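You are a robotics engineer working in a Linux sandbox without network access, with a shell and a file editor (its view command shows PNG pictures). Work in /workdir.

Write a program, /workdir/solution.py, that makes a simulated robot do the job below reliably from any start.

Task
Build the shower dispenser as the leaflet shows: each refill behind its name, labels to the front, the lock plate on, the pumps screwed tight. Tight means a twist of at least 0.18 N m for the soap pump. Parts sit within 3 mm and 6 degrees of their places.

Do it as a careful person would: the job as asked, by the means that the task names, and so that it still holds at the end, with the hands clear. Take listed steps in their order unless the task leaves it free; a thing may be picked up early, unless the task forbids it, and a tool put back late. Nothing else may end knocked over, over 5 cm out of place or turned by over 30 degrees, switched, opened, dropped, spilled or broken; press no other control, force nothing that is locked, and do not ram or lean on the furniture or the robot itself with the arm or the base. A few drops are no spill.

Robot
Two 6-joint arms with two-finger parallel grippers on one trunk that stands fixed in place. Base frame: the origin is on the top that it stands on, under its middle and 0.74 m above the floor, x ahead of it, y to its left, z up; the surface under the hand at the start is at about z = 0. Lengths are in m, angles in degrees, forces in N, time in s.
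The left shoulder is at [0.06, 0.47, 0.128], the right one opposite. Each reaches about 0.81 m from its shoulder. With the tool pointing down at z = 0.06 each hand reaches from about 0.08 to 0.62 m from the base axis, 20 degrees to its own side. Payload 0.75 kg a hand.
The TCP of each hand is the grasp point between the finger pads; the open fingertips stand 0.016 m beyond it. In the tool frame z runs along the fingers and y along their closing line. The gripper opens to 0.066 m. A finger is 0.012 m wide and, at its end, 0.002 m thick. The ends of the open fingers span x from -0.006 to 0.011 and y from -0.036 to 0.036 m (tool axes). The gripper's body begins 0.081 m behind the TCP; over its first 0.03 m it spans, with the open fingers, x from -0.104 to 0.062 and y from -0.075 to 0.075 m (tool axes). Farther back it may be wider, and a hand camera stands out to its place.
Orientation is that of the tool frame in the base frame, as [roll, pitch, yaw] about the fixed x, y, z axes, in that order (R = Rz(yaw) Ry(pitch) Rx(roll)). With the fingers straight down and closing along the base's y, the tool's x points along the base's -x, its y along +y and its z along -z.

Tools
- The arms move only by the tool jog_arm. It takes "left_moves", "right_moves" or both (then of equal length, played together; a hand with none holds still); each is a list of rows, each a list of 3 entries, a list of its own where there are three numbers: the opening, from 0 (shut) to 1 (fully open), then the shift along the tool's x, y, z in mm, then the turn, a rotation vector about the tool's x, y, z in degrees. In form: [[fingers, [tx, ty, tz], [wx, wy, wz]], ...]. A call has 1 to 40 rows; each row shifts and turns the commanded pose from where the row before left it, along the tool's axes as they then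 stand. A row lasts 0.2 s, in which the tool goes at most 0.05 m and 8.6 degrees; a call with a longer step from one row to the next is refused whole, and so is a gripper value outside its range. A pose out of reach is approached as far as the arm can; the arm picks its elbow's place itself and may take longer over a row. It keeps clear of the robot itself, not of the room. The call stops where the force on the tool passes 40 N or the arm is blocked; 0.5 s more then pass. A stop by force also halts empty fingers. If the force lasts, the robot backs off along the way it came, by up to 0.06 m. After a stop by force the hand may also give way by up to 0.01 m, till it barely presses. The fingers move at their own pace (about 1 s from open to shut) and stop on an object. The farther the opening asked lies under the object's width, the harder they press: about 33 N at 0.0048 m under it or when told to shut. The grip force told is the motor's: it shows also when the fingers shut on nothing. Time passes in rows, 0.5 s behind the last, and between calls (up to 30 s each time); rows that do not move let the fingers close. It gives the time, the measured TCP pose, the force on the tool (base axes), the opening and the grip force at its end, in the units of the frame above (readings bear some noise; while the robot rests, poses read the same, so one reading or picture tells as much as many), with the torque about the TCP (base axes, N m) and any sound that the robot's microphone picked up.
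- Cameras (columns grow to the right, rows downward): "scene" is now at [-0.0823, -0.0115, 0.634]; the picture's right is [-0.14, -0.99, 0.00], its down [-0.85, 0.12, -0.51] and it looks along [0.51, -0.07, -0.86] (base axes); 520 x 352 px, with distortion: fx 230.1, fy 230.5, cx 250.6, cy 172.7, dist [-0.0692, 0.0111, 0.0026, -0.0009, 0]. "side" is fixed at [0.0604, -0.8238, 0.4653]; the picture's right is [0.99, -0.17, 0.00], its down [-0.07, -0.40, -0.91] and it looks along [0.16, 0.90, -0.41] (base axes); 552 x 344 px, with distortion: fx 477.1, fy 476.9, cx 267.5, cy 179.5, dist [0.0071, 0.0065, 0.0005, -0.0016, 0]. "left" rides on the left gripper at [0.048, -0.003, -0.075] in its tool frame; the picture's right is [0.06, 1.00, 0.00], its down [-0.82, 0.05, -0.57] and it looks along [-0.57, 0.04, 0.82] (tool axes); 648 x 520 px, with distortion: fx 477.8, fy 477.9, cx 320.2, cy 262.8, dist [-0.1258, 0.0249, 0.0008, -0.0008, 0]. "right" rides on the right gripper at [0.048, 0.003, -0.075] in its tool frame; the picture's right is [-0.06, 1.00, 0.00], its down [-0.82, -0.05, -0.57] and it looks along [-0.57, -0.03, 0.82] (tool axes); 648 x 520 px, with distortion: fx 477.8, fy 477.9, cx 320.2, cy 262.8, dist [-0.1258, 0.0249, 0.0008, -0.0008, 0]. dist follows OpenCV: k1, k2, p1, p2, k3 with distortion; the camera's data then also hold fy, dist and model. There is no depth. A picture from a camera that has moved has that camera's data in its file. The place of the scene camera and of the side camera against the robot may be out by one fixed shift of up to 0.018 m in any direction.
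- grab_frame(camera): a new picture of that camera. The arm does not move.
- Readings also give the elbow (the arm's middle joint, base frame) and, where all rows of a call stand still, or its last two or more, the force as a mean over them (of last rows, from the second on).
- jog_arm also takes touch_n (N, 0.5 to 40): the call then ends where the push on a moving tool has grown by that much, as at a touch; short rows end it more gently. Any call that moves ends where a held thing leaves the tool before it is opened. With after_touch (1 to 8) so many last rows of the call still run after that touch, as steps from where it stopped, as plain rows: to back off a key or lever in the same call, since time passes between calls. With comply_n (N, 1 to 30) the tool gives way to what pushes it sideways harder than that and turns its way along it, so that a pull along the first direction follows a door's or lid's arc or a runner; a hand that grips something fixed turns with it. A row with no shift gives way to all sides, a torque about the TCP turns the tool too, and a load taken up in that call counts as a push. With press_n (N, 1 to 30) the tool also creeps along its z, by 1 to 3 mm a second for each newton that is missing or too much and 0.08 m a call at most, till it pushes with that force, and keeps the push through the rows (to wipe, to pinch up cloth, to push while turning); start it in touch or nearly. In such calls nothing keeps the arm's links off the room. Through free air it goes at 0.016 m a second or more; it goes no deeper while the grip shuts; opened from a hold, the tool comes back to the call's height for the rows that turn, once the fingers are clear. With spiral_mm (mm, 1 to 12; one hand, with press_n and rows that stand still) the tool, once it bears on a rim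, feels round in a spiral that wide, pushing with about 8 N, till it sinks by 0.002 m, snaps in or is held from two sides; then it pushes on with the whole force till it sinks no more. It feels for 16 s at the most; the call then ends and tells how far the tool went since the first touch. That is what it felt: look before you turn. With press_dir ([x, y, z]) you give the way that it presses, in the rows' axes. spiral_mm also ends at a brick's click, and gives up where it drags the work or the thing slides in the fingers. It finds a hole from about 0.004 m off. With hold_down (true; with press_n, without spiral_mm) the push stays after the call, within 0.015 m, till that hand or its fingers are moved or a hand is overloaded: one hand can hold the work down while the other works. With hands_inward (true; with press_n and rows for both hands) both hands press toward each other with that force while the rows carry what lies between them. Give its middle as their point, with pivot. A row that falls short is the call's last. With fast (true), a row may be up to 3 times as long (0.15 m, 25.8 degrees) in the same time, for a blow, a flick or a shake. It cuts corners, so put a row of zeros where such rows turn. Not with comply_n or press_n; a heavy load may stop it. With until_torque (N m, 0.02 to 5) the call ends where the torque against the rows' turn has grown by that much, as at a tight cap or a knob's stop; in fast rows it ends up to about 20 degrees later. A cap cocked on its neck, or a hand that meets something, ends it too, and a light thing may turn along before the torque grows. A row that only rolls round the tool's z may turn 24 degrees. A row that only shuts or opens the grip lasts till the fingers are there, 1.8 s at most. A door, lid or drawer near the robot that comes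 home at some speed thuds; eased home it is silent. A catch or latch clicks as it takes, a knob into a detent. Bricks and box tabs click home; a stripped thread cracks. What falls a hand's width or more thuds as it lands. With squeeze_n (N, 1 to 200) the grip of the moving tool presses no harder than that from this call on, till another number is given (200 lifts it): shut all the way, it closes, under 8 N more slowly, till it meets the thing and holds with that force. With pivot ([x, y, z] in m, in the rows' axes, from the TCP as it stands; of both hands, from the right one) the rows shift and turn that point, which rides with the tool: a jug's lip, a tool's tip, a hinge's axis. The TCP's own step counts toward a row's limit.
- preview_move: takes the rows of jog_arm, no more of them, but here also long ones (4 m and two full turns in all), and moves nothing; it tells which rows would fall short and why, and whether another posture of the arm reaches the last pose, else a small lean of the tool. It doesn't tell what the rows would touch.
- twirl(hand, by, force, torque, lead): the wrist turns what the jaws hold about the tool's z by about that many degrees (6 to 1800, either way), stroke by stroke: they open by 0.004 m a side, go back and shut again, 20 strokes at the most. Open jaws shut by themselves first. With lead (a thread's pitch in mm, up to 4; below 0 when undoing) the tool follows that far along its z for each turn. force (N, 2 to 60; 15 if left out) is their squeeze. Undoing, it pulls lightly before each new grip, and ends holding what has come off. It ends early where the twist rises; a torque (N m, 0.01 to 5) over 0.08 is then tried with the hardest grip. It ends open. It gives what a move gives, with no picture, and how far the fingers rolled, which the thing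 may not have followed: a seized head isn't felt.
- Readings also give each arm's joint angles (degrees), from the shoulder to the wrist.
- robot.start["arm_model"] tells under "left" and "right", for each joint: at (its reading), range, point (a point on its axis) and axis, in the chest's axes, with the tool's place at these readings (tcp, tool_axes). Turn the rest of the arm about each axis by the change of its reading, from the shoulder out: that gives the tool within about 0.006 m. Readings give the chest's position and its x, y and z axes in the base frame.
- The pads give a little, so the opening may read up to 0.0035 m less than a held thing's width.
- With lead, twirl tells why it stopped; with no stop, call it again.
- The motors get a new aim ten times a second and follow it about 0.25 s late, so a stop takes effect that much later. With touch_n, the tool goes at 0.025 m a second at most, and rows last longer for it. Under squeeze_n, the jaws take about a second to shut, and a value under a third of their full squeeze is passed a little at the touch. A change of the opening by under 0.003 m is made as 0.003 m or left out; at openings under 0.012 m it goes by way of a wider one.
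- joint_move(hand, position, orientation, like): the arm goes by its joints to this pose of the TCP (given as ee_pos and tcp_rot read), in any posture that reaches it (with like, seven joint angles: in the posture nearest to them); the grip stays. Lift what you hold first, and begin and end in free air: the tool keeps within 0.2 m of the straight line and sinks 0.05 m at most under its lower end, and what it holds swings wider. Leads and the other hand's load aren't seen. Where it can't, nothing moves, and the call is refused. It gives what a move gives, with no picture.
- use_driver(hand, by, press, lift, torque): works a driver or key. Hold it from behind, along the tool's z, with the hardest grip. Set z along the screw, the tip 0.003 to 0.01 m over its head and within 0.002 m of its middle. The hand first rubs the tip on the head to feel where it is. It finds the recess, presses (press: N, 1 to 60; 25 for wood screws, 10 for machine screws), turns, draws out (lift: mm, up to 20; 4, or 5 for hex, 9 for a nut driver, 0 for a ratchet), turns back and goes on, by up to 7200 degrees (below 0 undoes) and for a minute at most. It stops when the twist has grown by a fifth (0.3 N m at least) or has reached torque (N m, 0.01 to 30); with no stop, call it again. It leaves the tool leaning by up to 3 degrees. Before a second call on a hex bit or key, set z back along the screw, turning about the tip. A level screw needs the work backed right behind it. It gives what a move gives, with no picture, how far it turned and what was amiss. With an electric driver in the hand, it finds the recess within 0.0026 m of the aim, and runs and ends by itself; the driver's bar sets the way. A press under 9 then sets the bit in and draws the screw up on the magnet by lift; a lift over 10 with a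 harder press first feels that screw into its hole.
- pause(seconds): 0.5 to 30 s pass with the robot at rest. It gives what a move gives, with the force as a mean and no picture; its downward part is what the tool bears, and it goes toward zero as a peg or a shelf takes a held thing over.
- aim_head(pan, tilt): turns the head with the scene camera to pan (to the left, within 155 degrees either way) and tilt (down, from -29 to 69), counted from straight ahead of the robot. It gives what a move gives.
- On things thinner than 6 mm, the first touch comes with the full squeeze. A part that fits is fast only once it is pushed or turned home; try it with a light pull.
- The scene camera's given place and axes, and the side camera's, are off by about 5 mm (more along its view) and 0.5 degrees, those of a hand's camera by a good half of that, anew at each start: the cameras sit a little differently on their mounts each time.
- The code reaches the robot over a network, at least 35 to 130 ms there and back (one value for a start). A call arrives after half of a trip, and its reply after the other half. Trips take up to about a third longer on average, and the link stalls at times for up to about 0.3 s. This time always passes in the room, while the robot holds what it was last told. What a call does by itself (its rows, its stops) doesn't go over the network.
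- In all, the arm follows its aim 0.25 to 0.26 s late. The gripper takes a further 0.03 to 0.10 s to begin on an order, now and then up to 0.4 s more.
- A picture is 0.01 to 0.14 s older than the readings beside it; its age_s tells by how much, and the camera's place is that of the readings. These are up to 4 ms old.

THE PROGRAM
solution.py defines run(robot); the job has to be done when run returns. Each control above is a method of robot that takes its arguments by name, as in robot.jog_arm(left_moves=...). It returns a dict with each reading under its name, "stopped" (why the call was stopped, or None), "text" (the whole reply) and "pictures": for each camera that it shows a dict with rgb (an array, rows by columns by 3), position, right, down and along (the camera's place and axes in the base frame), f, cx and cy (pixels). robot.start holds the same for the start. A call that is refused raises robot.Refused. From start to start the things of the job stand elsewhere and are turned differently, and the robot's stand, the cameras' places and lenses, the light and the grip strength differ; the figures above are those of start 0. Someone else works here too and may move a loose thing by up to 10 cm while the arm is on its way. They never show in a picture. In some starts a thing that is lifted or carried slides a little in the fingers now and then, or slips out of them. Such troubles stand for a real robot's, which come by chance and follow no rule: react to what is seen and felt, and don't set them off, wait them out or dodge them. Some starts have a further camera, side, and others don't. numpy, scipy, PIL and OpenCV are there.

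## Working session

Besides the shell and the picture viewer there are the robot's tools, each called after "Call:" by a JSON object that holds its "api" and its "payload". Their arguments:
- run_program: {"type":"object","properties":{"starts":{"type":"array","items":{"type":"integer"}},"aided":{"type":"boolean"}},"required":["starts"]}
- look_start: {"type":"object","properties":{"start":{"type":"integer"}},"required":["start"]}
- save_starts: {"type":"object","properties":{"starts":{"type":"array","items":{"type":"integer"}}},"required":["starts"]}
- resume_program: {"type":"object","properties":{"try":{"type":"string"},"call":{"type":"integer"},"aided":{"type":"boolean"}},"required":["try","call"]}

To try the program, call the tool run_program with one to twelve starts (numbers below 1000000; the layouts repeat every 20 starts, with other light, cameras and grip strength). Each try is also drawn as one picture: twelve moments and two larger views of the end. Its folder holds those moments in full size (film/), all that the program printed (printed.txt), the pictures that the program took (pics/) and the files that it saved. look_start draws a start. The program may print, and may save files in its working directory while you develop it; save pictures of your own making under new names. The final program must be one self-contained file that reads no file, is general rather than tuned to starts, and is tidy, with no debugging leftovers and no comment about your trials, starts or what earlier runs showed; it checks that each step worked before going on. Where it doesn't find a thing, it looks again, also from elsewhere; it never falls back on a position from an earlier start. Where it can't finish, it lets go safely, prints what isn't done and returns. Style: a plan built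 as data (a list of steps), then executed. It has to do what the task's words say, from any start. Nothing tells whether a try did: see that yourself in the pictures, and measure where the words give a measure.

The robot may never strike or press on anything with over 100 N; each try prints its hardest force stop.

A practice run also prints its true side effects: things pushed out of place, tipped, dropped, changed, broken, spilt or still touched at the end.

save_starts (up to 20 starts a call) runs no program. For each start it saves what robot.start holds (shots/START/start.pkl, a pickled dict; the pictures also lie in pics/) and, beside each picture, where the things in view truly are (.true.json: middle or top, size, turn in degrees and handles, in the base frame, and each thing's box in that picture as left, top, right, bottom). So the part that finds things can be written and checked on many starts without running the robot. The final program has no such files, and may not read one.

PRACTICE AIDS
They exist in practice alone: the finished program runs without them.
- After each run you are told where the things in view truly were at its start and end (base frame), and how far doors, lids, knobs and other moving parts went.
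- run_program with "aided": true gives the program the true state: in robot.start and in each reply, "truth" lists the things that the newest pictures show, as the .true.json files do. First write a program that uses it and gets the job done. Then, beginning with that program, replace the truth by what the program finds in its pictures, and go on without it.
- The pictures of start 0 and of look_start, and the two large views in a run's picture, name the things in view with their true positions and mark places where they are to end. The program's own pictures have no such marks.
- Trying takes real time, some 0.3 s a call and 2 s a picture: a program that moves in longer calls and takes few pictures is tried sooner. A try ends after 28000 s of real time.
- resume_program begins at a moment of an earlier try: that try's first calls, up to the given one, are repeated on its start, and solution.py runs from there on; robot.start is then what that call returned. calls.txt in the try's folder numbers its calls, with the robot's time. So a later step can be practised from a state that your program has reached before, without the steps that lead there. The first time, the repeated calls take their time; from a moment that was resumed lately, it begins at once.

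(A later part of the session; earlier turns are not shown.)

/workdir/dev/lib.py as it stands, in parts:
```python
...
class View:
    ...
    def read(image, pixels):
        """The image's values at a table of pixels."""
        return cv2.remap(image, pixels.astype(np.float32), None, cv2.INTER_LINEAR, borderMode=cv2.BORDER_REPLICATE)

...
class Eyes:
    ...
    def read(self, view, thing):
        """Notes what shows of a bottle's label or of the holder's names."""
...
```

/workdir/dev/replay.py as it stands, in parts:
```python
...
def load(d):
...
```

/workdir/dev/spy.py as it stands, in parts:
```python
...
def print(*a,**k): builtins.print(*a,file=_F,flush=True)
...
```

Call:
{"api": "run_program", "payload": {"starts": [9,1,2,4,6,7,8,10], "aided": true}}

```text
start 9: the program ran to its end; ended at 912 s after 554 calls; force stops 0; side effects: none; picture: runs/024_start9/film.png
truly, at the start (base frame, m): dispenser holder middle [0.32, 0.032, 0.07], turned 83.0 degrees; shampoo refill middle [0.406, 0.222, 0.06], turned 94.0 degrees; conditioner refill middle [0.354, 0.33, 0.06], turned -119.0 degrees; body wash refill middle [0.296, 0.237, 0.06], turned -70.0 degrees; lock plate middle [0.14, 0.061, 0.019], turned -79.0 degrees; soap pump middle [0.158, -0.247, 0.07], turned 2.0 degrees; soap pump middle [0.222, -0.245, 0.07], turned 2.0 degrees; soap pump middle [0.288, -0.243, 0.07], turned 2.0 degrees; pump stand middle [0.222, -0.237, 0.037], turned -88.0 degrees; plate rest middle [0.14, 0.061, 0.008], turned -79.0 degrees; leaflet middle [0.59, 0.115, 0.133], turned -85.0 degrees
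truly, at the end (base frame, m): dispenser holder middle [0.32, 0.032, 0.07], turned 83.0 degrees; shampoo refill middle [0.311, -0.047, 0.074], turned 82.0 degrees; conditioner refill middle [0.32, 0.032, 0.074], turned 82.0 degrees; body wash refill middle [0.33, 0.111, 0.074], turned 82.0 degrees; lock plate middle [0.32, 0.032, 0.117], turned -97.0 degrees; soap pump middle [0.337, 0.111, 0.104], turned 83.0 degrees; soap pump middle [0.327, 0.031, 0.104], turned 83.0 degrees; soap pump middle [0.318, -0.048, 0.104], turned 83.0 degrees; pump stand middle [0.222, -0.239, 0.037], turned -88.0 degrees; leaflet middle [0.59, 0.115, 0.133], turned -85.0 degrees
The dispenser is built. END calls 555 cpu 114

start 1: the program ran to its end; ended at 948 s after 625 calls; force stops 0; side effects: none; picture: runs/024_start1/film.png
truly, at the start (base frame, m): dispenser holder middle [0.397, -0.069, 0.07], turned 105.0 degrees; shampoo refill middle [0.389, 0.162, 0.06], turned -103.0 degrees; conditioner refill middle [0.324, 0.255, 0.06], turned -127.0 degrees; body wash refill middle [0.208, 0.122, 0.06], turned -76.0 degrees; lock plate middle [0.24, -0.097, 0.019], turned -82.0 degrees; soap pump middle [0.172, -0.327, 0.07], turned -11.0 degrees; soap pump middle [0.235, -0.339, 0.07], turned -11.0 degrees; soap pump middle [0.3, -0.351, 0.07], turned -11.0 degrees; plate rest middle [0.24, -0.097, 0.008], turned -82.0 degrees; pump stand middle [0.238, -0.331, 0.037], turned -101.0 degrees; leaflet middle [0.638, 0.036, 0.133], turned -95.0 degrees
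truly, at the end (base frame, m): dispenser holder middle [0.397, -0.069, 0.07], turned 105.0 degrees; shampoo refill middle [0.417, -0.146, 0.074], turned 105.0 degrees; conditioner refill middle [0.397, -0.069, 0.074], turned 103.0 degrees; body wash refill middle [0.376, 0.008, 0.074], turned 103.0 degrees; lock plate middle [0.397, -0.069, 0.117], turned -75.0 degrees; soap pump middle [0.424, -0.144, 0.104], turned 107.0 degrees; soap pump middle [0.403, -0.067, 0.104], turned 105.0 degrees; soap pump middle [0.383, 0.008, 0.104], turned 90.0 degrees; pump stand middle [0.237, -0.334, 0.037], turned -100.0 degrees; plate rest middle [0.24, -0.097, 0.008], turned -82.0 degrees
The dispenser is built. END calls 626 cpu 122

start 2: the program ran to its end; ended at 929 s after 550 calls; force stops 0; side effects: none; picture: runs/024_start2/film.png
truly, at the start (base frame, m): dispenser holder middle [0.294, -0.037, 0.07], turned -69.0 degrees; shampoo refill middle [0.355, 0.219, 0.06], turned -98.0 degrees; conditioner refill middle [0.247, 0.323, 0.06], turned 10.0 degrees; body wash refill middle [0.218, 0.175, 0.06], turned 180.0 degrees; lock plate middle [0.132, -0.034, 0.019], turned -96.0 degrees; soap pump middle [0.16, -0.262, 0.07], turned -11.0 degrees; soap pump middle [0.223, -0.275, 0.07], turned -12.0 degrees; soap pump middle [0.288, -0.288, 0.07], turned -12.0 degrees; leaflet middle [0.532, 0.057, 0.133], turned -89.0 degrees; pump stand middle [0.226, -0.267, 0.037], turned -102.0 degrees; plate rest middle [0.132, -0.034, 0.008], turned -96.0 degrees
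truly, at the end (base frame, m): dispenser holder middle [0.345, -0.083, 0.07], turned -69.0 degrees; shampoo refill middle [0.317, -0.008, 0.074], turned -71.0 degrees; conditioner refill middle [0.345, -0.083, 0.074], turned -70.0 degrees; body wash refill middle [0.374, -0.157, 0.074], turned -70.0 degrees; lock plate middle [0.346, -0.083, 0.117], turned 111.0 degrees; soap pump middle [0.368, -0.16, 0.104], turned -69.0 degrees; soap pump middle [0.339, -0.085, 0.104], turned -71.0 degrees; soap pump middle [0.31, -0.011, 0.104], turned -68.0 degrees; pump stand middle [0.224, -0.27, 0.037], turned -102.0 degrees; leaflet middle [0.532, 0.057, 0.133], turned -89.0 degrees
The dispenser is built. END calls 551 cpu 136

start 4: the program ran to its end; ended at 936 s after 598 calls; force stops 0; side effects: none; picture: runs/024_start4/film.png
truly, at the start (base frame, m): dispenser holder middle [0.379, -0.006, 0.07], turned -104.0 degrees; shampoo refill middle [0.45, 0.247, 0.06], turned -105.0 degrees; conditioner refill middle [0.432, 0.339, 0.06], turned -106.0 degrees; body wash refill middle [0.242, 0.259, 0.06], turned 20.0 degrees; lock plate middle [0.194, 0.021, 0.019], turned -97.0 degrees; soap pump middle [0.246, -0.251, 0.07], turned -14.0 degrees; soap pump middle [0.309, -0.266, 0.07], turned -14.0 degrees; soap pump middle [0.373, -0.282, 0.07], turned -14.0 degrees; pump stand middle [0.311, -0.259, 0.037], turned -104.0 degrees; plate rest middle [0.194, 0.021, 0.008], turned -97.0 degrees; leaflet middle [0.613, 0.157, 0.133], turned -86.0 degrees
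truly, at the end (base frame, m): dispenser holder middle [0.379, -0.006, 0.07], turned -104.0 degrees; shampoo refill middle [0.399, 0.072, 0.074], turned -106.0 degrees; conditioner refill middle [0.379, -0.006, 0.074], turned -106.0 degrees; body wash refill middle [0.359, -0.083, 0.074], turned -106.0 degrees; lock plate middle [0.379, -0.006, 0.117], turned 76.0 degrees; soap pump middle [0.393, 0.075, 0.104], turned -121.0 degrees; soap pump middle [0.353, -0.081, 0.104], turned -105.0 degrees; soap pump middle [0.373, -0.009, 0.104], turned -65.0 degrees; pump stand middle [0.308, -0.261, 0.037], turned -103.0 degrees; leaflet middle [0.613, 0.157, 0.133], turned -86.0 degrees
The dispenser is built. END calls 599 cpu 125

start 6: the program ran to its end; ended at 941 s after 564 calls; force stops 0; side effects: none; picture: runs/024_start6/film.png
truly, at the start (base frame, m): dispenser holder middle [0.351, -0.079, 0.07], turned -96.0 degrees; shampoo refill middle [0.407, 0.166, 0.06], turned 2.0 degrees; conditioner refill middle [0.371, 0.271, 0.06], turned -75.0 degrees; body wash refill middle [0.27, 0.185, 0.06], turned -120.0 degrees; lock plate middle [0.234, -0.015, 0.019], turned -83.0 degrees; soap pump middle [0.281, -0.345, 0.07], turned 5.0 degrees; soap pump middle [0.345, -0.339, 0.07], turned 5.0 degrees; soap pump middle [0.411, -0.333, 0.07], turned 5.0 degrees; pump stand middle [0.345, -0.331, 0.037], turned -85.0 degrees; plate rest middle [0.234, -0.015, 0.008], turned -83.0 degrees; leaflet middle [0.622, -0.108, 0.133], turned -94.0 degrees
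truly, at the end (base frame, m): dispenser holder middle [0.351, -0.079, 0.07], turned -96.0 degrees; shampoo refill middle [0.359, 0.001, 0.074], turned -98.0 degrees; conditioner refill middle [0.351, -0.079, 0.074], turned -98.0 degrees; body wash refill middle [0.342, -0.158, 0.074], turned -98.0 degrees; lock plate middle [0.351, -0.079, 0.117], turned -96.0 degrees; soap pump middle [0.336, -0.158, 0.104], turned -95.0 degrees; soap pump middle [0.352, 0.002, 0.104], turned -96.0 degrees; soap pump middle [0.345, -0.075, 0.104], turned -118.0 degrees; pump stand middle [0.343, -0.332, 0.037], turned -85.0 degrees; leaflet middle [0.622, -0.108, 0.133], turned -94.0 degrees
The dispenser is built. END calls 565 cpu 119

start 7: the program ran to its end; ended at 855 s after 545 calls; force stops 0; side effects: none; picture: runs/024_start7/film.png
truly, at the start (base frame, m): dispenser holder middle [0.363, 0.008, 0.07], turned 103.0 degrees; shampoo refill middle [0.468, 0.231, 0.06], turned 163.0 degrees; conditioner refill middle [0.355, 0.342, 0.06], turned -75.0 degrees; body wash refill middle [0.236, 0.242, 0.06], turned -117.0 degrees; lock plate middle [0.23, -0.005, 0.019], turned -85.0 degrees; soap pump middle [0.299, -0.301, 0.07], turned 0.0 degrees; soap pump middle [0.363, -0.301, 0.07], turned 0.0 degrees; soap pump middle [0.43, -0.302, 0.07], turned 0.0 degrees; pump stand middle [0.364, -0.293, 0.037], turned -90.0 degrees; plate rest middle [0.23, -0.005, 0.008], turned -85.0 degrees; leaflet middle [0.625, -0.045, 0.133], turned -88.0 degrees
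truly, at the end (base frame, m): dispenser holder middle [0.363, 0.008, 0.07], turned 103.0 degrees; shampoo refill middle [0.381, -0.07, 0.074], turned 101.0 degrees; conditioner refill middle [0.363, 0.008, 0.074], turned 102.0 degrees; body wash refill middle [0.345, 0.085, 0.074], turned 101.0 degrees; lock plate middle [0.364, 0.008, 0.117], turned -77.0 degrees; soap pump middle [0.352, 0.087, 0.104], turned 103.0 degrees; soap pump middle [0.37, 0.009, 0.104], turned 98.0 degrees; soap pump middle [0.388, -0.071, 0.104], turned 86.0 degrees; pump stand middle [0.363, -0.295, 0.037], turned -90.0 degrees
The dispenser is built. END calls 546 cpu 109

start 8: the program ran to its end; ended at 1031 s after 647 calls; force stops 0; side effects: none; picture: runs/024_start8/film.png
truly, at the start (base frame, m): dispenser holder middle [0.374, 0.03, 0.07], turned -95.0 degrees; shampoo refill middle [0.382, 0.249, 0.06], turned -89.0 degrees; conditioner refill middle [0.386, 0.406, 0.06], turned -32.0 degrees; body wash refill middle [0.296, 0.297, 0.06], turned 154.0 degrees; lock plate middle [0.215, 0.103, 0.019], turned -76.0 degrees; soap pump middle [0.323, -0.236, 0.07], turned -3.0 degrees; soap pump middle [0.387, -0.239, 0.07], turned -3.0 degrees; soap pump middle [0.453, -0.243, 0.07], turned -3.0 degrees; pump stand middle [0.388, -0.231, 0.037], turned -93.0 degrees; plate rest middle [0.215, 0.103, 0.008], turned -76.0 degrees; leaflet middle [0.599, 0.159, 0.133], turned -80.0 degrees
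truly, at the end (base frame, m): dispenser holder middle [0.374, 0.03, 0.07], turned -95.0 degrees; shampoo refill middle [0.38, 0.11, 0.074], turned -96.0 degrees; conditioner refill middle [0.374, 0.03, 0.074], turned -95.0 degrees; body wash refill middle [0.367, -0.05, 0.074], turned -96.0 degrees; lock plate middle [0.374, 0.03, 0.117], turned 85.0 degrees; soap pump middle [0.375, 0.106, 0.104], turned -60.0 degrees; soap pump middle [0.361, -0.048, 0.104], turned -111.0 degrees; soap pump middle [0.374, 0.037, 0.104], turned 177.0 degrees; pump stand middle [0.387, -0.232, 0.037], turned -93.0 degrees; leaflet middle [0.599, 0.159, 0.133], turned -80.0 degrees; plate rest middle [0.215, 0.103, 0.008], turned -76.0 degrees
The dispenser is built. END calls 648 cpu 129

start 10: the program ran to its end; ended at 1006 s after 636 calls; force stops 0; side effects: none; picture: runs/024_start10/film.png
truly, at the start (base frame, m): dispenser holder middle [0.327, -0.021, 0.07], turned -109.0 degrees; shampoo refill middle [0.368, 0.225, 0.06], turned -108.0 degrees; conditioner refill middle [0.233, 0.294, 0.06], turned 41.0 degrees; body wash refill middle [0.287, 0.192, 0.06], turned -88.0 degrees; lock plate middle [0.158, -0.001, 0.019], turned -84.0 degrees; soap pump middle [0.267, -0.307, 0.07], turned 27.0 degrees; soap pump middle [0.324, -0.278, 0.07], turned 27.0 degrees; soap pump middle [0.383, -0.248, 0.07], turned 27.0 degrees; pump stand middle [0.321, -0.27, 0.037], turned -63.0 degrees; plate rest middle [0.158, -0.001, 0.008], turned -84.0 degrees; leaflet middle [0.591, -0.025, 0.133], turned -83.0 degrees
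truly, at the end (base frame, m): dispenser holder middle [0.327, -0.021, 0.07], turned -109.0 degrees; shampoo refill middle [0.353, 0.055, 0.074], turned -110.0 degrees; conditioner refill middle [0.327, -0.021, 0.074], turned -111.0 degrees; body wash refill middle [0.301, -0.097, 0.074], turned -111.0 degrees; lock plate middle [0.327, -0.021, 0.117], turned 70.0 degrees; soap pump middle [0.347, 0.055, 0.104], turned -93.0 degrees; soap pump middle [0.326, -0.015, 0.104], turned -167.0 degrees; soap pump middle [0.295, -0.093, 0.104], turned -126.0 degrees; pump stand middle [0.32, -0.275, 0.037], turned -61.0 degrees
The dispenser is built. END calls 637 cpu 137
```

```bash
cd /workdir; cat dev/sm.py; python dev/sm.py 024
```

```text
# compact summary of spy logs: python dev/sm.py 019 [v]
import sys,glob,re
for d in sorted(glob.glob('/workdir/runs/'+sys.argv[1]+'*')):
    print('==',d.split('/')[-1]); out=[]; low=[]
    for l in open(d+'/spy.txt'):
        l=l.rstrip(); n=l.split()[0] if l.strip() else ''
        if '  see' in l:
            for m in re.finditer(r'\*(\S+) +(-?\d\.\d\d)',l):
                if float(m[2])<.47: low.append(f'{n}{m[1]}{m[2]}')
        elif 'STEP' in l:
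            if len(sys.argv)>2 and not 'see the' in l: out.append('\n'+n+' '+l.split('STEP')[1].strip()[:24]+':')
        elif ' pick ' in l: w=l.split(); out.append(f'{"" if len(sys.argv)>2 else chr(10)+n+" "}{w[2][:4]}-{w[-3][0]}{w[-1]}')
        elif ' set_down ' in l: out.append('>'+l.split(' on ')[1][:4])
        elif ' lowered ' in l: out.append('%.0f'%float(l.split('[')[1].split()[2]))
        elif ' stroke ' in l:
            m=re.search(r"\['(.).*now (\S+) guess (\S+).*tight (\S+) (\[.*\])",l); t=eval(m[5])
            out.append(f'{m[1]}{m[2]}'+(f'({min(t):.2f}..{t[-1]:.2f},max{max(t):.2f})' if t else '')+'T'*(m[4]=='True'))
        elif ' vague ' in l: out.append('v'+l.split()[-1][:3])
        elif l.endswith('peek'): out.append('P')
        elif 'detect' in l:
            if int(n[1:])>12: out.append('D:'+l.split('detect')[1].split('(')[0].strip())
        elif any(k in l for k in ('picked','lower from','  set [',' signs')): pass
        else: out.append('!'+l.strip()[:110]+'!')
    print(' '.join(out)); print('low:',' '.join(low))
== 024_start1

#39 sham-l0 >None 0 
#68 sham-l50 >hold v1.0 P -0 
#117 cond-l30 >hold v1.6 P 0 
#165 body-l10 >hold v0.9 P -0 
#216 lock-r0 >hold v1.3 P -2 
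#262 pump-r20 >body v1.5 1 l157 l314 l486 r605 r700 r743(0.07..0.54,max0.54) r744(0.45..0.52,max0.64)T 
#429 pump-r10 >cond v1.2 0 r314 r637 r700 r728(0.08..0.43,max0.43)T 
#531 pump-r20 !#541 SLID pump [0.05 0.23 0.54] 4! >sham v1.2 1 r314 r643 r700 r726(0.08..0.40,max0.40)T !The dispenser is built.! !END calls 626 cpu 122!
low: 
== 024_start10

#36 body-l30 >hold v0.5 0 
#75 cond-l10 >hold !put the conditioner behind its name: the conditioner is not where it was! >hold !#94 SLID conditioner [-1.01  0.05  0.2 ] 27! v2.0 P -0 
#125 sham-l0 >hold v1.3 P -0 
#166 lock-l10 >hold v1.2 P -2 
#202 pump-r0 >pump v0.6 -8 !set a pump on the shampoo: the pump is not where it was! >pump !#241 SLID pump [-0.07 -1.48 -7.09] 2! v0.7 -8 !#260 SLID pump [ 0.28 -1.28 -7.56] 1! 
#263 pump-r40 !#274 SLID pump [-0.09 -0.23 -0.47] 4! >sham v1.3 2 l249 l563 l700 l713(0.08..0.10,max0.41)T 
#367 pump-r10 >cond v0.6 2 r306 r635 r699 r745(0.10..0.17,max0.17) r785(0.07..0.52,max0.52) r785(0.22..0.48,max0.55)T 
#522 pump-r0 >body v0.6 1 r308 r628 r699 r745(0.08..0.42,max0.42) r745(0.18..0.21,max0.52)T !The dispenser is built.! !END calls 637 cpu 137!
low: #87condi0.11 #235pump0.20
== 024_start2
!look over the holder: the holder is not where it was! D:holder 0.82 
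#49 body-l40 >hold v0.9 P 22 P 1 
#119 cond-l0 >None 0 
#146 cond-l20 >hold !#160 SLID conditioner [ 0.07 -0.01  3.56] 0! v2.7 P 0 
#179 sham-l10 !#190 SLID shampoo [-0.05 -1.29 21.11] 1! >hold v0.6 1 
#223 lock-r10 >hold v1.3 P -0 !#258 SLID lock plate [-1.08 -0.26  1.04] 5! 
#261 pump-r10 >sham !#278 SLID pump [0.05 0.04 0.01] 8! v0.8 0 r316 r637 r699 r728(0.08..0.49,max0.49)T 
#358 pump-r0 >cond v1.0 1 r324 r646 r700 r730(0.11..0.56,max0.56)T 
#454 pump-r10 >body v0.9 1 r323 r645 r700 r729(0.08..0.46,max0.46)T !The dispenser is built.! !END calls 551 cpu 136!
low: #25holde0.02
== 024_start4

#35 body-l30 >hold v0.6 -1 
#70 cond-l10 >hold v0.5 0 
#105 sham-l0 >hold v1.3 P 0 
#147 lock-l10 >hold v1.3 P -1 
#181 pump-r0 >pump v0.5 -1 
#216 pump-r50 >sham v0.7 1 l240 l562 l699 l743(0.07..0.41,max0.41) l744(0.23..0.39,max0.53)T 
#354 pump-r30 >cond v1.2 2 r149 l314 l464 l629 l696 l728(0.13..0.47,max0.47)T 
#497 pump-r10 >body v1.7 -0 r315 r645 r699 r728(0.06..0.51,max0.51)T !The dispenser is built.! !END calls 599 cpu 125!
low: 
== 024_start6

#45 body-r40 >hold v0.8 P -1 
#96 cond-l20 >hold v0.5 !#128 SLID conditioner [-0.03 -0.29  6.19] 1! 1 
#138 sham-l10 >hold v0.6 1 
#176 lock-r0 >hold v1.1 P -2 
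#217 pump-r20 >sham v1.2 1 r315 r646 r699 r728(0.10..0.54,max0.54)T 
#327 pump-r0 >cond v0.6 1 r315 r636 r699 r745(0.11..0.30,max0.30) r747(0.43..0.51,max0.51) r749(0.55..0.60,max0.72)T 
#460 pump-r0 >body !#477 SLID pump [0.01 0.09 0.31] 7! v0.6 1 r323 r645 r699 r727(0.12..0.45,max0.45)T !The dispenser is built.! !END calls 565 cpu 119!
low: 
== 024_start7

#40 sham-l20 >hold v1.2 P 0 
#87 cond-l10 >hold v0.6 0 
#126 body-l0 >hold v0.4 0 
#160 lock-l10 >hold v1.0 P -4 
#208 pump-r40 >body v1.7 2 l270 l599 l699 l727(0.07..0.51,max0.51)T 
#315 pump-r20 >cond v0.9 0 !#351 SLID pump [-0.4   0.49 -0.08] 4! l270 l599 l700 l729(0.12..0.61,max0.61)T 
#419 pump-r10 >sham !#435 SLID pump [-0.16 -0.74  0.64] 9! v2.0 P 1 r314 r636 r700 r743(0.07..0.43,max0.43) r746(0.27..0.27,max0.61)T !The dispenser is built.! !END calls 546 cpu 109!
low: 
== 024_start8

#43 body-l20 >hold v0.6 0 
#80 cond-l0 >hold v0.4 -0 
#111 sham-l0 >hold v1.2 P 0 
#158 lock-l0 >hold v1.2 P -2 
#195 pump-r0 >pump v0.5 1 
#232 pump-r60 >sham v0.6 0 l256 l585 l699 l728(0.09..0.45,max0.45)T 
#341 pump-r30 >cond v1.3 1 l263 l577 l699 l746(0.05..0.17,max0.19) l815(0.06..0.42,max0.42) l816(0.22..0.22,max0.48)T 
#517 pump-r10 >body v0.9 -2 r322 r643 r699 r742(0.11..0.47,max0.47) r744(0.18..0.39,max0.63)T !The dispenser is built.! !END calls 648 cpu 129!
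low: 
== 024_start9

#39 sham-l10 >hold v0.5 -1 
#76 cond-l0 >hold !#92 SLID conditioner [-0.02  0.05  4.14] 0! v0.4 0 
#114 body-l0 >hold v0.8 P -0 
#160 lock-l0 >hold v1.2 P -3 
#199 pump-r40 >body v1.5 10 P 2 l247 l569 l700 l729(0.13..0.55,max0.55)T 
#340 pump-r20 >cond v1.0 1 l254 l576 l700 l727(0.11..0.46,max0.46)T 
#447 pump-r10 >sham !#464 SLID pump [ 0.08 -0.04  0.7 ] 5! v0.8 1 r321 r643 r700 r728(0.07..0.48,max0.48)T !The dispenser is built.! !END calls 555 cpu 114!
low: 
```

View /workdir/runs/024_start8/film.png

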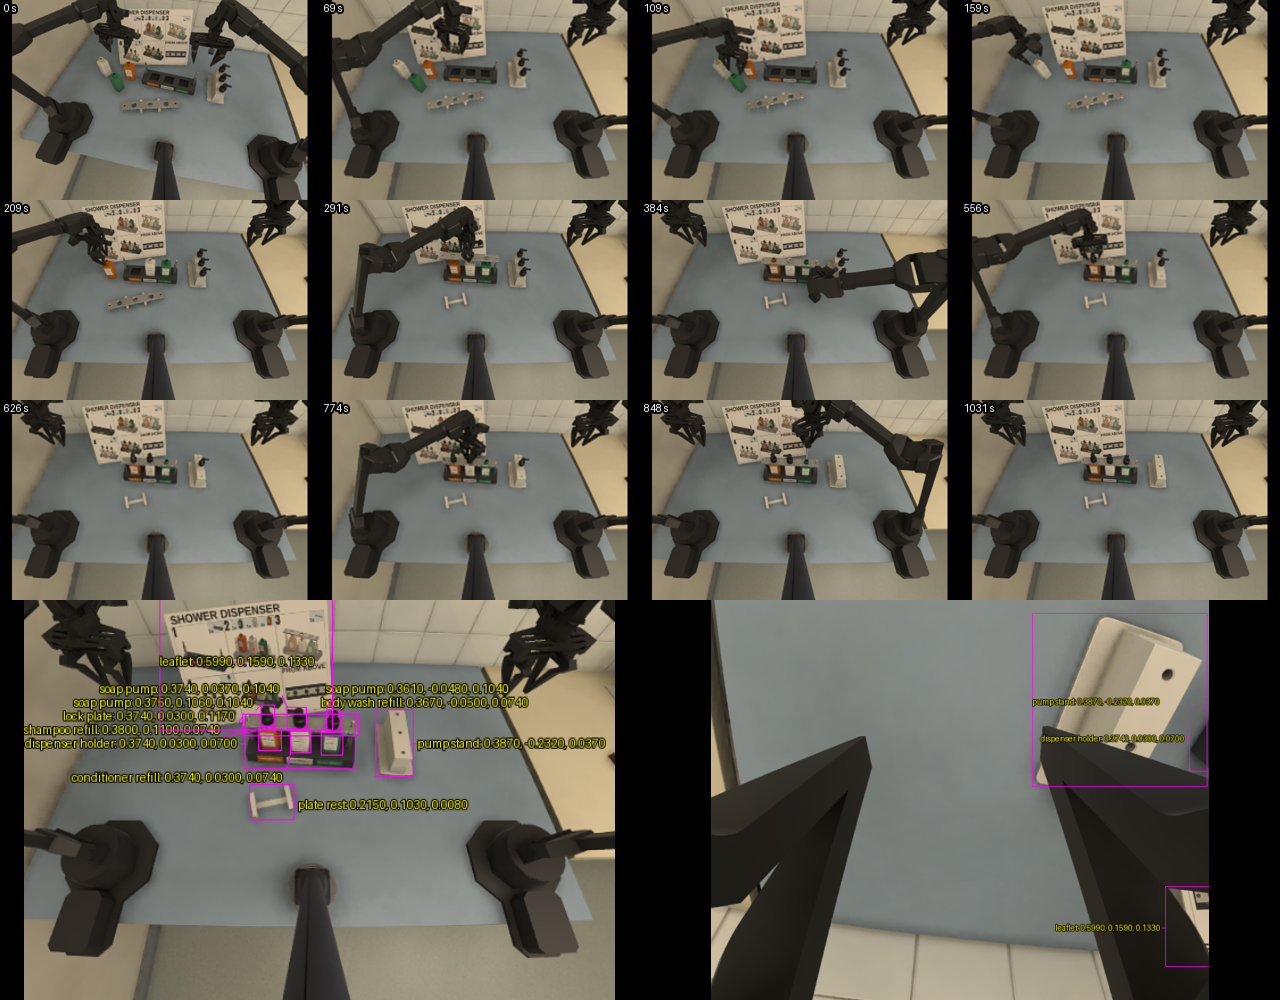

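```bash
cd /workdir && awk '/^#20[0-9]|^#2[1-7][0-9]/' runs/024_start10/spy.txt | cut -c1-220; echo; awk '/^#(7[5-9]|8[0-9]|9[0-9]) /' runs/024_start10/spy.txt | cut -c1-220; echo; awk '/^#2[3-7][0-9] /' runs/024_start8/spy.txt | cut -c1-220
```

```text
#202   see *lock  0.83{-2.1 -4.0 0.6 -0.6 t0/0} shamp 0.86 holde 0.90 condi 0.87
#202   set [ 0.23  0.19  1.25  0.06 -0.25 -0.04]
#202 t=317 cpu=67 STEP set a pump on the shampoo
#202  pick pump right tilt 0
#208   see *pump 0.66{-3.1 -3.4 -0.7 -0.6 t1/2} pump 0.87 holde 0.84 pump  0.44
#212   see *pump 0.73{-3.2 -3.4 -0.8 -0.4 t2/2} pump 0.80 holde 0.94 pump  0.48
#216   see pump 0.88 *pump 0.74{-2.4 -2.8 -1.9 -0.5 t2/2} pump  0.65
#216   picked 0.03 in hand [ 1.37  1.61  1.88  0.65 -1.04  0.48]
#216  set_down pump on pump stand [ 261.01 -303.84   12.35]
#218   see *pump 0.79{-3.3 -3.1 0.5 -0.3 t0/1} *pump  0.91{-2.8 -4.2 0.5 0.2 t0/0} holde 0.93
#219   vague 0.67
#222   see *pump 0.77{-2.8 -2.6 -0.8 0.4 t0/1} *pump  0.83{-2.4 -3.7 0.4 0.1 t0/0} holde 0.92
#222   lower from [ 0.26 -0.5  76.82 -0.42  0.03  0.32]
#234   lowered [ 0.95 -2.87 -7.67 -0.64 -0.32  0.29] [0.0, -0.6, 15.5]
#235   see *pump 0.20{-0.9 -2.6 -7.7 0.4 t1/2}
#239  set_down pump on pump stand [ 260.78 -303.24   12.31]
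#241   see holde 0.95 *pump 0.74{-3.0 -2.7 -1.1 0.2 t2/1} *pump  0.90{-2.2 -3.5 0.4 0.1 t0/0}
#241 SLID pump [-0.07 -1.48 -7.09] 2
#242   vague 0.70
#246   see *pump 0.74{-3.6 -2.5 -0.3 0.2 t0/0} *pump  0.86{-2.2 -3.5 0.4 0.2 t0/0} holde 0.93
#246   lower from [ 0.53 -1.05 76.46  0.05 -0.21  0.03]
#259   lowered [ 1.13 -2.95 -8.41 -0.43 -0.25  0.03] [0.0, 0.1, 16.1]
#260   see *pump 0.55{-1.7 -3.5 -1.0 0.8 t0/2}
#260 SLID pump [ 0.28 -1.28 -7.56] 1
#263   see *pump 0.69{-3.4 -2.4 -0.2 0.5 t2/3} pump  0.75
#263   set [ 0.33  2.03 -0.13  2.45 -0.37  2.  ]
#263  pick pump right tilt 40
#267   see *pump 0.78{-2.6 -1.6 -0.5 0.5 t2/3} pump 0.81 pump  0.65
#270   see *pump 0.73{-2.6 -1.3 -0.7 0.4 t2/3} pump 0.82 pump  0.76
#274   see *pump 0.77{-2.4 -2.3 0.2 -0.7 t3/3} pump  0.89
#274 SLID pump [-0.09 -0.23 -0.47] 4
#274   picked 0.03 in hand [-0.17  1.62  0.94  0.48  0.83  4.  ]
#274  set_down pump on shampoo [352.94  51.11  52.05]
#276   see *pump 0.77{-0.5 -2.3 1.1 -0.1 t1/1} condi 0.85 lock  0.78
#277   vague 1.38

#75   see pump 0.78 pump 0.81 *body  0.79{-1.1 -1.9 -0.3 -0.1 t1/0} pump  0.37 lock  0.96 holde 0.90
#75   set [ 0.2  -0.04 -0.13  0.8   0.21  0.24]
#75 t=143 cpu=46 STEP put the conditioner behind its name
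#75  pick conditioner left tilt 10
#78   see *condi 0.86{-1.1 -2.4 0.0 -0.1 t0/0}
#81   see *condi 0.88{-1.1 -2.4 0.0 -0.1 t0/0}
#85   see *condi 0.91{-1.1 -2.0 0.4 -0.6 t0/0}
#85   picked 0.0478 in hand [-1.2  -0.31  0.43 -0.15  0.36  0.18]
#85  set_down conditioner on holder [326.38 -23.41  13.87]
#87   see *condi 0.11{-3.5 -8.9 -0.9 -0.1 t1/28} body  0.75 pump 0.84 pump  0.25
#91  set_down conditioner on holder [326.31 -23.53  13.86]
#94   see pump 0.86 pump  0.18 pump 0.92 *condi 0.68{-1.4 -3.1 0.4 -1.1 t27/27}
#94 SLID conditioner [-1.01  0.05  0.2 ] 27
#95   vague 2.09
#95   peek

#232   see *pump 0.72{-0.5 4.2 1.2 1.0 t2/2} pump  0.78 pump 0.89 pump 0.91
#232   set [ 0.44 -0.41  1.25  1.97  0.98  0.34]
#232  pick pump right tilt 60
#236   see pump  0.71 *pump 0.75{-0.4 4.7 1.4 0.9 t2/2} pump 0.77
#240   see pump  0.77 *pump 0.83{-0.4 4.8 1.4 0.9 t2/2} pump 0.75
#244   see pump 0.88 pump  0.87 *pump 0.71{1.2 4.0 1.1 0.8 t2/2}
#244   picked 0.0294 in hand [-0.52 -1.31 -0.43 -0.33  0.54  1.05]
#244  set_down pump on shampoo [377.07 114.38  52.14]
#248   see *pump 0.80{-3.1 5.0 0.4 1.1 t0/0} *shamp 0.90{-3.8 4.5 0.1 0.7 t0/0} lock  0.72
#249   vague 0.68
#251   see *pump 0.78{-2.7 5.3 1.0 0.9 t0/1} *shamp 0.91{-3.8 4.6 0.1 0.8 t0/0} lock  0.68
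#251   lower from [ 0.52 -0.4  93.88  0.   -0.23  0.03]
#268   lowered [-0.51  1.44  0.48  0.68  0.5   0.12] [0.6, 5.9, 5.5]
#269   see *pump 0.78{-3.5 5.0 0.8 0.9 t0/0}
#272   see *pump 0.76{-3.7 4.5 0.7 0.4 t0/0} holde 0.60 lock  0.83
#272   set [-0.03 -0.2   0.64  0.09  0.39 -0.4 ]
#272 t=430 cpu=85 STEP screw the shampoo pump tight
#279   see *pump 0.76{-3.8 4.7 1.1 0.5 t0/0} lock  0.90
```

```bash
cd /workdir && awk '/^#2[7-9][0-9] |^#3[0-4][0-9] /' runs/024_start8/spy.txt | cut -c1-250; python - <<'E'
exec(open('/workdir/dev/replay.py').read())
L=load('024_start8')
last=None
for i,(n,k,o) in enumerate(L):
    for t in o.get('truth',[]):
        if t['name']=='soap pump' and t['centre'][1]>0.09 and i>260:
            v=(round(t['yaw']),round(t['centre'][2]*1000,1),t['tilt'])
            if v!=last: print(i,v,end='; ')
            last=v
E
```

```text
#272   see *pump 0.76{-3.7 4.5 0.7 0.4 t0/0} holde 0.60 lock  0.83
#272   set [-0.03 -0.2   0.64  0.09  0.39 -0.4 ]
#272 t=430 cpu=85 STEP screw the shampoo pump tight
#279   see *pump 0.76{-3.8 4.7 1.1 0.5 t0/0} lock  0.90
#286   see *pump 0.76{-3.7 4.7 1.7 0.1 t0/0} lock  0.94
#286   stroke ['left'] now 256 guess 255 z 37.6 tight False []
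#291   see *pump 0.78{-3.8 4.9 1.4 0.1 t1/0} lock  0.90 shamp 0.81
#302   see *pump 0.79{-3.3 5.4 1.7 -0.0 t1/0} lock  0.94
#302   stroke ['left'] now 585 guess 586 z 34.5 tight False []
#306   see *pump 0.77{-3.6 5.4 1.6 0.2 t0/0} lock  0.93 shamp 0.76 holde 0.96
#316   see *pump 0.78{-2.9 5.6 1.9 0.3 t0/0} lock  0.87 holde 0.77
#316   stroke ['left'] now 699 guess 700 z 33.6 tight False []
#320   see *pump 0.79{-3.1 5.4 1.6 0.2 t0/0} lock  0.88 shamp 0.67
#341   see *pump 0.75{-4.1 5.2 1.3 -0.3 t1/0} lock  0.89 condi 0.90
#341   stroke ['left'] now 728 guess 728 z 33.0 tight True [0.09, 0.15, 0.09, 0.1, 0.1, 0.09, 0.13, 0.09, 0.15, 0.13, 0.32, 0.45]
#341 t=558 cpu=91 STEP set a pump on the conditioner
#341  pick pump right tilt 30
#347   see pump  0.85 pump 0.85 *pump 0.67{-0.0 6.0 0.8 0.7 t2/2}
261 (-87, 128.0, 0); 262 (-87, 125.0, 0); 263 (-87, 126.0, 1); 264 (-87, 116.0, 0); 266 (-87, 113.0, 0); 267 (-87, 110.0, 0); 283 (18, 108.0, 1); 284 (18, 108.0, 0); 298 (100, 106.0, 0); 299 (48, 105.0, 0); 313 (-66, 104.0, 1); 314 (-66, 104.0, 0); 327 (-69, 104.0, 0); 328 (-71, 104.0, 0); 329 (-74, 104.0, 0); 330 (-76, 104.0, 0); 331 (-79, 104.0, 0); 332 (-81, 104.0, 0); 333 (-84, 104.0, 0); 334 (-86, 104.0, 0); 335 (-89, 104.0, 0); 336 (-91, 104.0, 0); 337 (-93, 104.0, 0); 338 (-95, 104.0, 0); 339 (-94, 104.0, 0); 464 (-94, 104.0, 1); 465 (-94, 104.0, 0); 635 (-60, 104.0, 0); 
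```

```bash
cd /workdir && awk '/^#(4[4-9][0-9]|5[0-9][0-9]|6[0-9][0-9]) /' runs/024_start8/spy.txt | cut -c1-200; python - <<'E'
exec(open('/workdir/dev/replay.py').read())
L=load('024_start8')
for i,(n,k,o) in enumerate(L):
    if i>440:
        s=[(round(t['yaw']),round(t['centre'][2]*1000,1),t['tilt']) for t in o.get('truth',[]) if t['name']=='soap pump' and t['centre'][1]>0.09]
        print(i,n[:4],k.get('camera',''),s[0][0] if s else '-',end='; ')
E
```

```text
#456   see *pump 0.78{-1.7 4.8 1.2 0.3 t1/0} pump 0.84 lock  0.90 body  0.82
#456   stroke ['left'] now 746 guess 728 z 34.0 tight False [0.19, 0.05, 0.19, 0.07, 0.17, 0.07, 0.11, 0.09, 0.16, 0.13, 0.14, 0.08, 0.11, 0.1, 0.16, 0.12, 0.14, 0.08, 0.17]
#458   see *pump 0.79{-1.7 4.8 1.3 0.2 t1/0} pump 0.83 lock  0.90 body  0.92
#493   see *pump 0.78{-2.8 4.5 1.9 0.9 t1/0} body  0.80 lock  0.92 pump  0.53 pump 0.92 holde 0.39 condi 0.47
#493   stroke ['left'] now 815 guess 816 z 33.7 tight False [0.1, 0.11, 0.08, 0.13, 0.1, 0.13, 0.14, 0.11, 0.14, 0.15, 0.13, 0.12, 0.09, 0.09, 0.12, 0.09, 0.09, 0.1, 0.11, 0.06, 0.11, 0.12, 0.11, 0.17
#495   see *pump 0.80{-2.9 4.6 2.0 0.9 t1/0} lock  0.92 body  0.84 pump 0.92 pump  0.55 holde 0.56 condi 0.40
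#517   see pump 0.91 *pump 0.77{-2.9 4.5 1.9 1.2 t1/0} lock  0.90 body  0.70 pump  0.55 holde 0.91 condi 0.68
#517   stroke ['left'] now 816 guess 821 z 33.5 tight True [0.37, 0.48, 0.46, 0.46, 0.45, 0.41, 0.41, 0.36, 0.27, 0.3, 0.22]
#517 t=819 cpu=110 STEP set a pump on the body wash
#517  pick pump right tilt 10
#522   see *pump 0.78{1.5 5.5 0.7 0.6 t2/2} lock  0.70 holde 0.85 body  0.83 pump  0.81
#525   see *pump 0.76{1.6 5.5 0.7 0.5 t2/2} holde 0.87 lock  0.80 body  0.86 pump  0.75
#529   see *pump 0.72{2.3 5.6 1.0 0.7 t2/2} pump  0.94 lock  0.76
#529   picked 0.03 in hand [ 0.    0.84  0.98  0.69  0.02 -1.32]
#529  set_down pump on body wash [366.06 -45.51  52.21]
#533   see *pump 0.82{-0.1 6.4 1.4 1.3 t0/1} pump 0.80 lock  0.80 *body  0.87{0.1 5.8 3.6 1.4 t1/0} condi 0.91 pump 0.91 holde 0.89
#534   vague 0.99
#541   see *pump 0.82{-0.7 6.0 0.8 1.5 t1/1} pump 0.81 lock  0.83 *body  0.81{-0.1 5.9 3.0 1.6 t1/0} pump 0.93 condi 0.80
#541   lower from [ 1.15  1.88 97.94  0.27  0.28 -0.22]
#556   lowered [-1.76  1.43 -1.58  0.75  0.91  0.14] [2.8, 7.3, 10.8]
#557   see *pump 0.75{-1.2 6.5 1.2 1.0 t1/0} holde 0.51 lock  0.66
#560   see *pump 0.78{-1.6 6.2 1.9 1.0 t0/0} holde 0.54 lock  0.60
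#560   set [-0.05 -1.46 -1.46 -0.55  0.03  0.59]
#560 t=880 cpu=118 STEP screw the body wash pump tight
#564   see *pump 0.73{-0.9 8.4 1.1 1.1 t0/0} lock  0.78 body  0.87 pump  0.82
#572   see *pump 0.74{-0.3 7.3 1.3 0.8 t1/0} pump  0.65 lock  0.84 holde 0.68 body  0.42
#572   stroke ['right'] now 322 guess 322 z 34.7 tight False []
#577   see *pump 0.80{-0.0 8.3 1.1 0.9 t0/0} lock  0.85 body  0.73 pump 0.83 pump  0.76
#585   see *pump 0.78{-0.6 7.5 1.6 0.7 t0/0} pump  0.62 lock  0.91 holde 0.81 body  0.63
#585   stroke ['right'] now 643 guess 644 z 32.3 tight False []
#589   see pump 0.80 pump 0.88 *pump 0.74{-0.7 7.3 1.4 0.9 t0/0} lock  0.82 holde 0.97 condi 0.73 shamp 0.66 body  0.70
#597   see *pump 0.78{-0.7 8.4 1.6 1.1 t1/0} lock  0.76 holde 0.89
#597   stroke ['right'] now 699 guess 700 z 31.6 tight False []
#599   see *pump 0.73{-0.6 8.4 1.4 1.1 t1/0} lock  0.85 body  0.71 holde 0.89
#623   see *pump 0.72{-1.1 8.8 1.3 0.9 t1/0} pump 0.86 lock  0.79 pump  0.93
#623   stroke ['right'] now 742 guess 728 z 31.2 tight False [0.12, 0.13, 0.12, 0.12, 0.12, 0.14, 0.13, 0.13, 0.12, 0.13, 0.11, 0.19, 0.18, 0.21, 0.17, 0.16, 0.25, 0.47]
#627   see *pump 0.72{-0.6 8.5 1.2 1.1 t0/0} pump 0.84 lock  0.85 condi 0.83
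#644   see *pump 0.79{-0.3 8.0 1.7 1.6 t0/0} lock  0.91 holde 0.73 body  0.91
#644   stroke ['right'] now 744 guess 749 z 31.6 tight True [0.54, 0.6, 0.63, 0.52, 0.53, 0.43, 0.42, 0.18, 0.21, 0.26, 0.39]
#644 t=1022 cpu=129 STEP clear the hands
441 jog_  -94; 442 jog_  -94; 443 jog_  -94; 444 jog_  -94; 445 jog_  -94; 446 jog_  -94; 447 jog_  -94; 448 jog_  -94; 449 jog_  -94; 450 jog_  -94; 451 jog_  -94; 452 jog_  -94; 453 jog_  -94; 454 jog_  -94; 455 jog_  -94; 456 grab left -94; 457 jog_  -94; 458 grab left -94; 459 jog_  -94; 460 jog_  -94; 461 jog_  -94; 462 jog_  -94; 463 jog_  -94; 464 jog_  -94; 465 jog_  -94; 466 jog_  -94; 467 jog_  -94; 468 jog_  -94; 469 jog_  -94; 470 jog_  -94; 471 jog_  -94; 472 jog_  -94; 473 jog_  -94; 474 jog_  -94; 475 jog_  -94; 476 jog_  -94; 477 jog_  -94; 478 jog_  -94; 479 jog_  -94; 480 jog_  -94; 481 jog_  -94; 482 jog_  -94; 483 jog_  -94; 484 jog_  -94; 485 jog_  -94; 486 jog_  -94; 487 jog_  -94; 488 jog_  -94; 489 jog_  -94; 490 jog_  -94; 491 jog_  -94; 492 jog_  -94; 493 grab left -94; 494 jog_  -94; 495 grab left -94; 496 jog_  -94; 497 jog_  -94; 498 jog_  -94; 499 jog_  -94; 500 jog_  -94; 501 jog_  -94; 502 jog_  -94; 503 jog_  -94; 504 jog_  -94; 505 jog_  -94; 506 jog_  -94; 507 jog_  -94; 508 jog_  -94; 509 jog_  -94; 510 jog_  -94; 511 jog_  -94; 512 jog_  -94; 513 jog_  -94; 514 jog_  -94; 515 jog_  -94; 516 jog_  -94; 517 grab left -94; 518 jog_  -94; 519 jog_  -94; 520 jog_  -94; 521 jog_  -94; 522 grab right -94; 523 grab scene -94; 524 jog_  -94; 525 grab right -94; 526 jog_  -94; 527 jog_  -94; 528 jog_  -94; 529 grab right -94; 530 jog_  -94; 531 jog_  -94; 532 jog_  -94; 533 grab right -94; 534 grab scene -94; 535 jog_  -94; 536 jog_  -94; 537 jog_  -94; 538 jog_  -94; 539 jog_  -94; 540 jog_  -94; 541 grab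 right -94; 542 jog_  -94; 543 jog_  -94; 544 jog_  -94; 545 jog_  -94; 546 jog_  -94; 547 jog_  -94; 548 jog_  -94; 549 jog_  -94; 550 jog_  -94; 551 jog_  -94; 552 jog_  -94; 553 jog_  -94; 554 jog_  -94; 555 jog_  -94; 556 jog_  -94; 557 grab right -94; 558 jog_  -94; 559 jog_  -94; 560 grab right -94; 561 jog_  -94; 562 jog_  -94; 563 jog_  -94; 564 grab right -94; 565 jog_  -94; 566 jog_  -94; 567 jog_  -94; 568 jog_  -94; 569 jog_  -94; 570 jog_  -94; 571 jog_  -94; 572 grab right -94; 573 jog_  -94; 574 jog_  -94; 575 jog_  -94; 576 jog_  -94; 577 grab right -94; 578 jog_  -94; 579 jog_  -94; 580 jog_  -94; 581 jog_  -94; 582 jog_  -94; 583 jog_  -94; 584 jog_  -94; 585 grab right -94; 586 jog_  -94; 587 jog_  -94; 588 jog_  -94; 589 grab right -94; 590 jog_  -94; 591 jog_  -94; 592 jog_  -94; 593 jog_  -94; 594 jog_  -94; 595 jog_  -94; 596 jog_  -94; 597 grab right -94; 598 jog_  -94; 599 grab right -94; 600 jog_  -94; 601 jog_  -94; 602 jog_  -94; 603 jog_  -94; 604 jog_  -94; 605 jog_  -94; 606 jog_  -94; 607 jog_  -94; 608 jog_  -94; 609 jog_  -94; 610 jog_  -94; 611 jog_  -94; 612 jog_  -94; 613 jog_  -94; 614 jog_  -94; 615 jog_  -94; 616 jog_  -94; 617 jog_  -94; 618 jog_  -94; 619 jog_  -94; 620 jog_  -94; 621 jog_  -94; 622 jog_  -94; 623 grab right -94; 624 jog_  -94; 625 jog_  -94; 626 jog_  -94; 627 grab right -94; 628 jog_  -94; 629 jog_  -94; 630 jog_  -94; 631 jog_  -94; 632 jog_  -94; 633 jog_  -94; 634 jog_  -94; 635 jog_  -60; 636 jog_  -60; 637 jog_  -60; 638 jog_  -60; 639 jog_  -60; 640 jog_  -60; 641 jog_  -60; 642 jog_  -60; 643 jog_  -60; 644 grab right -60; 645 jog_  -60; 646 jog_  -60; 647 jog_  -60; 
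```

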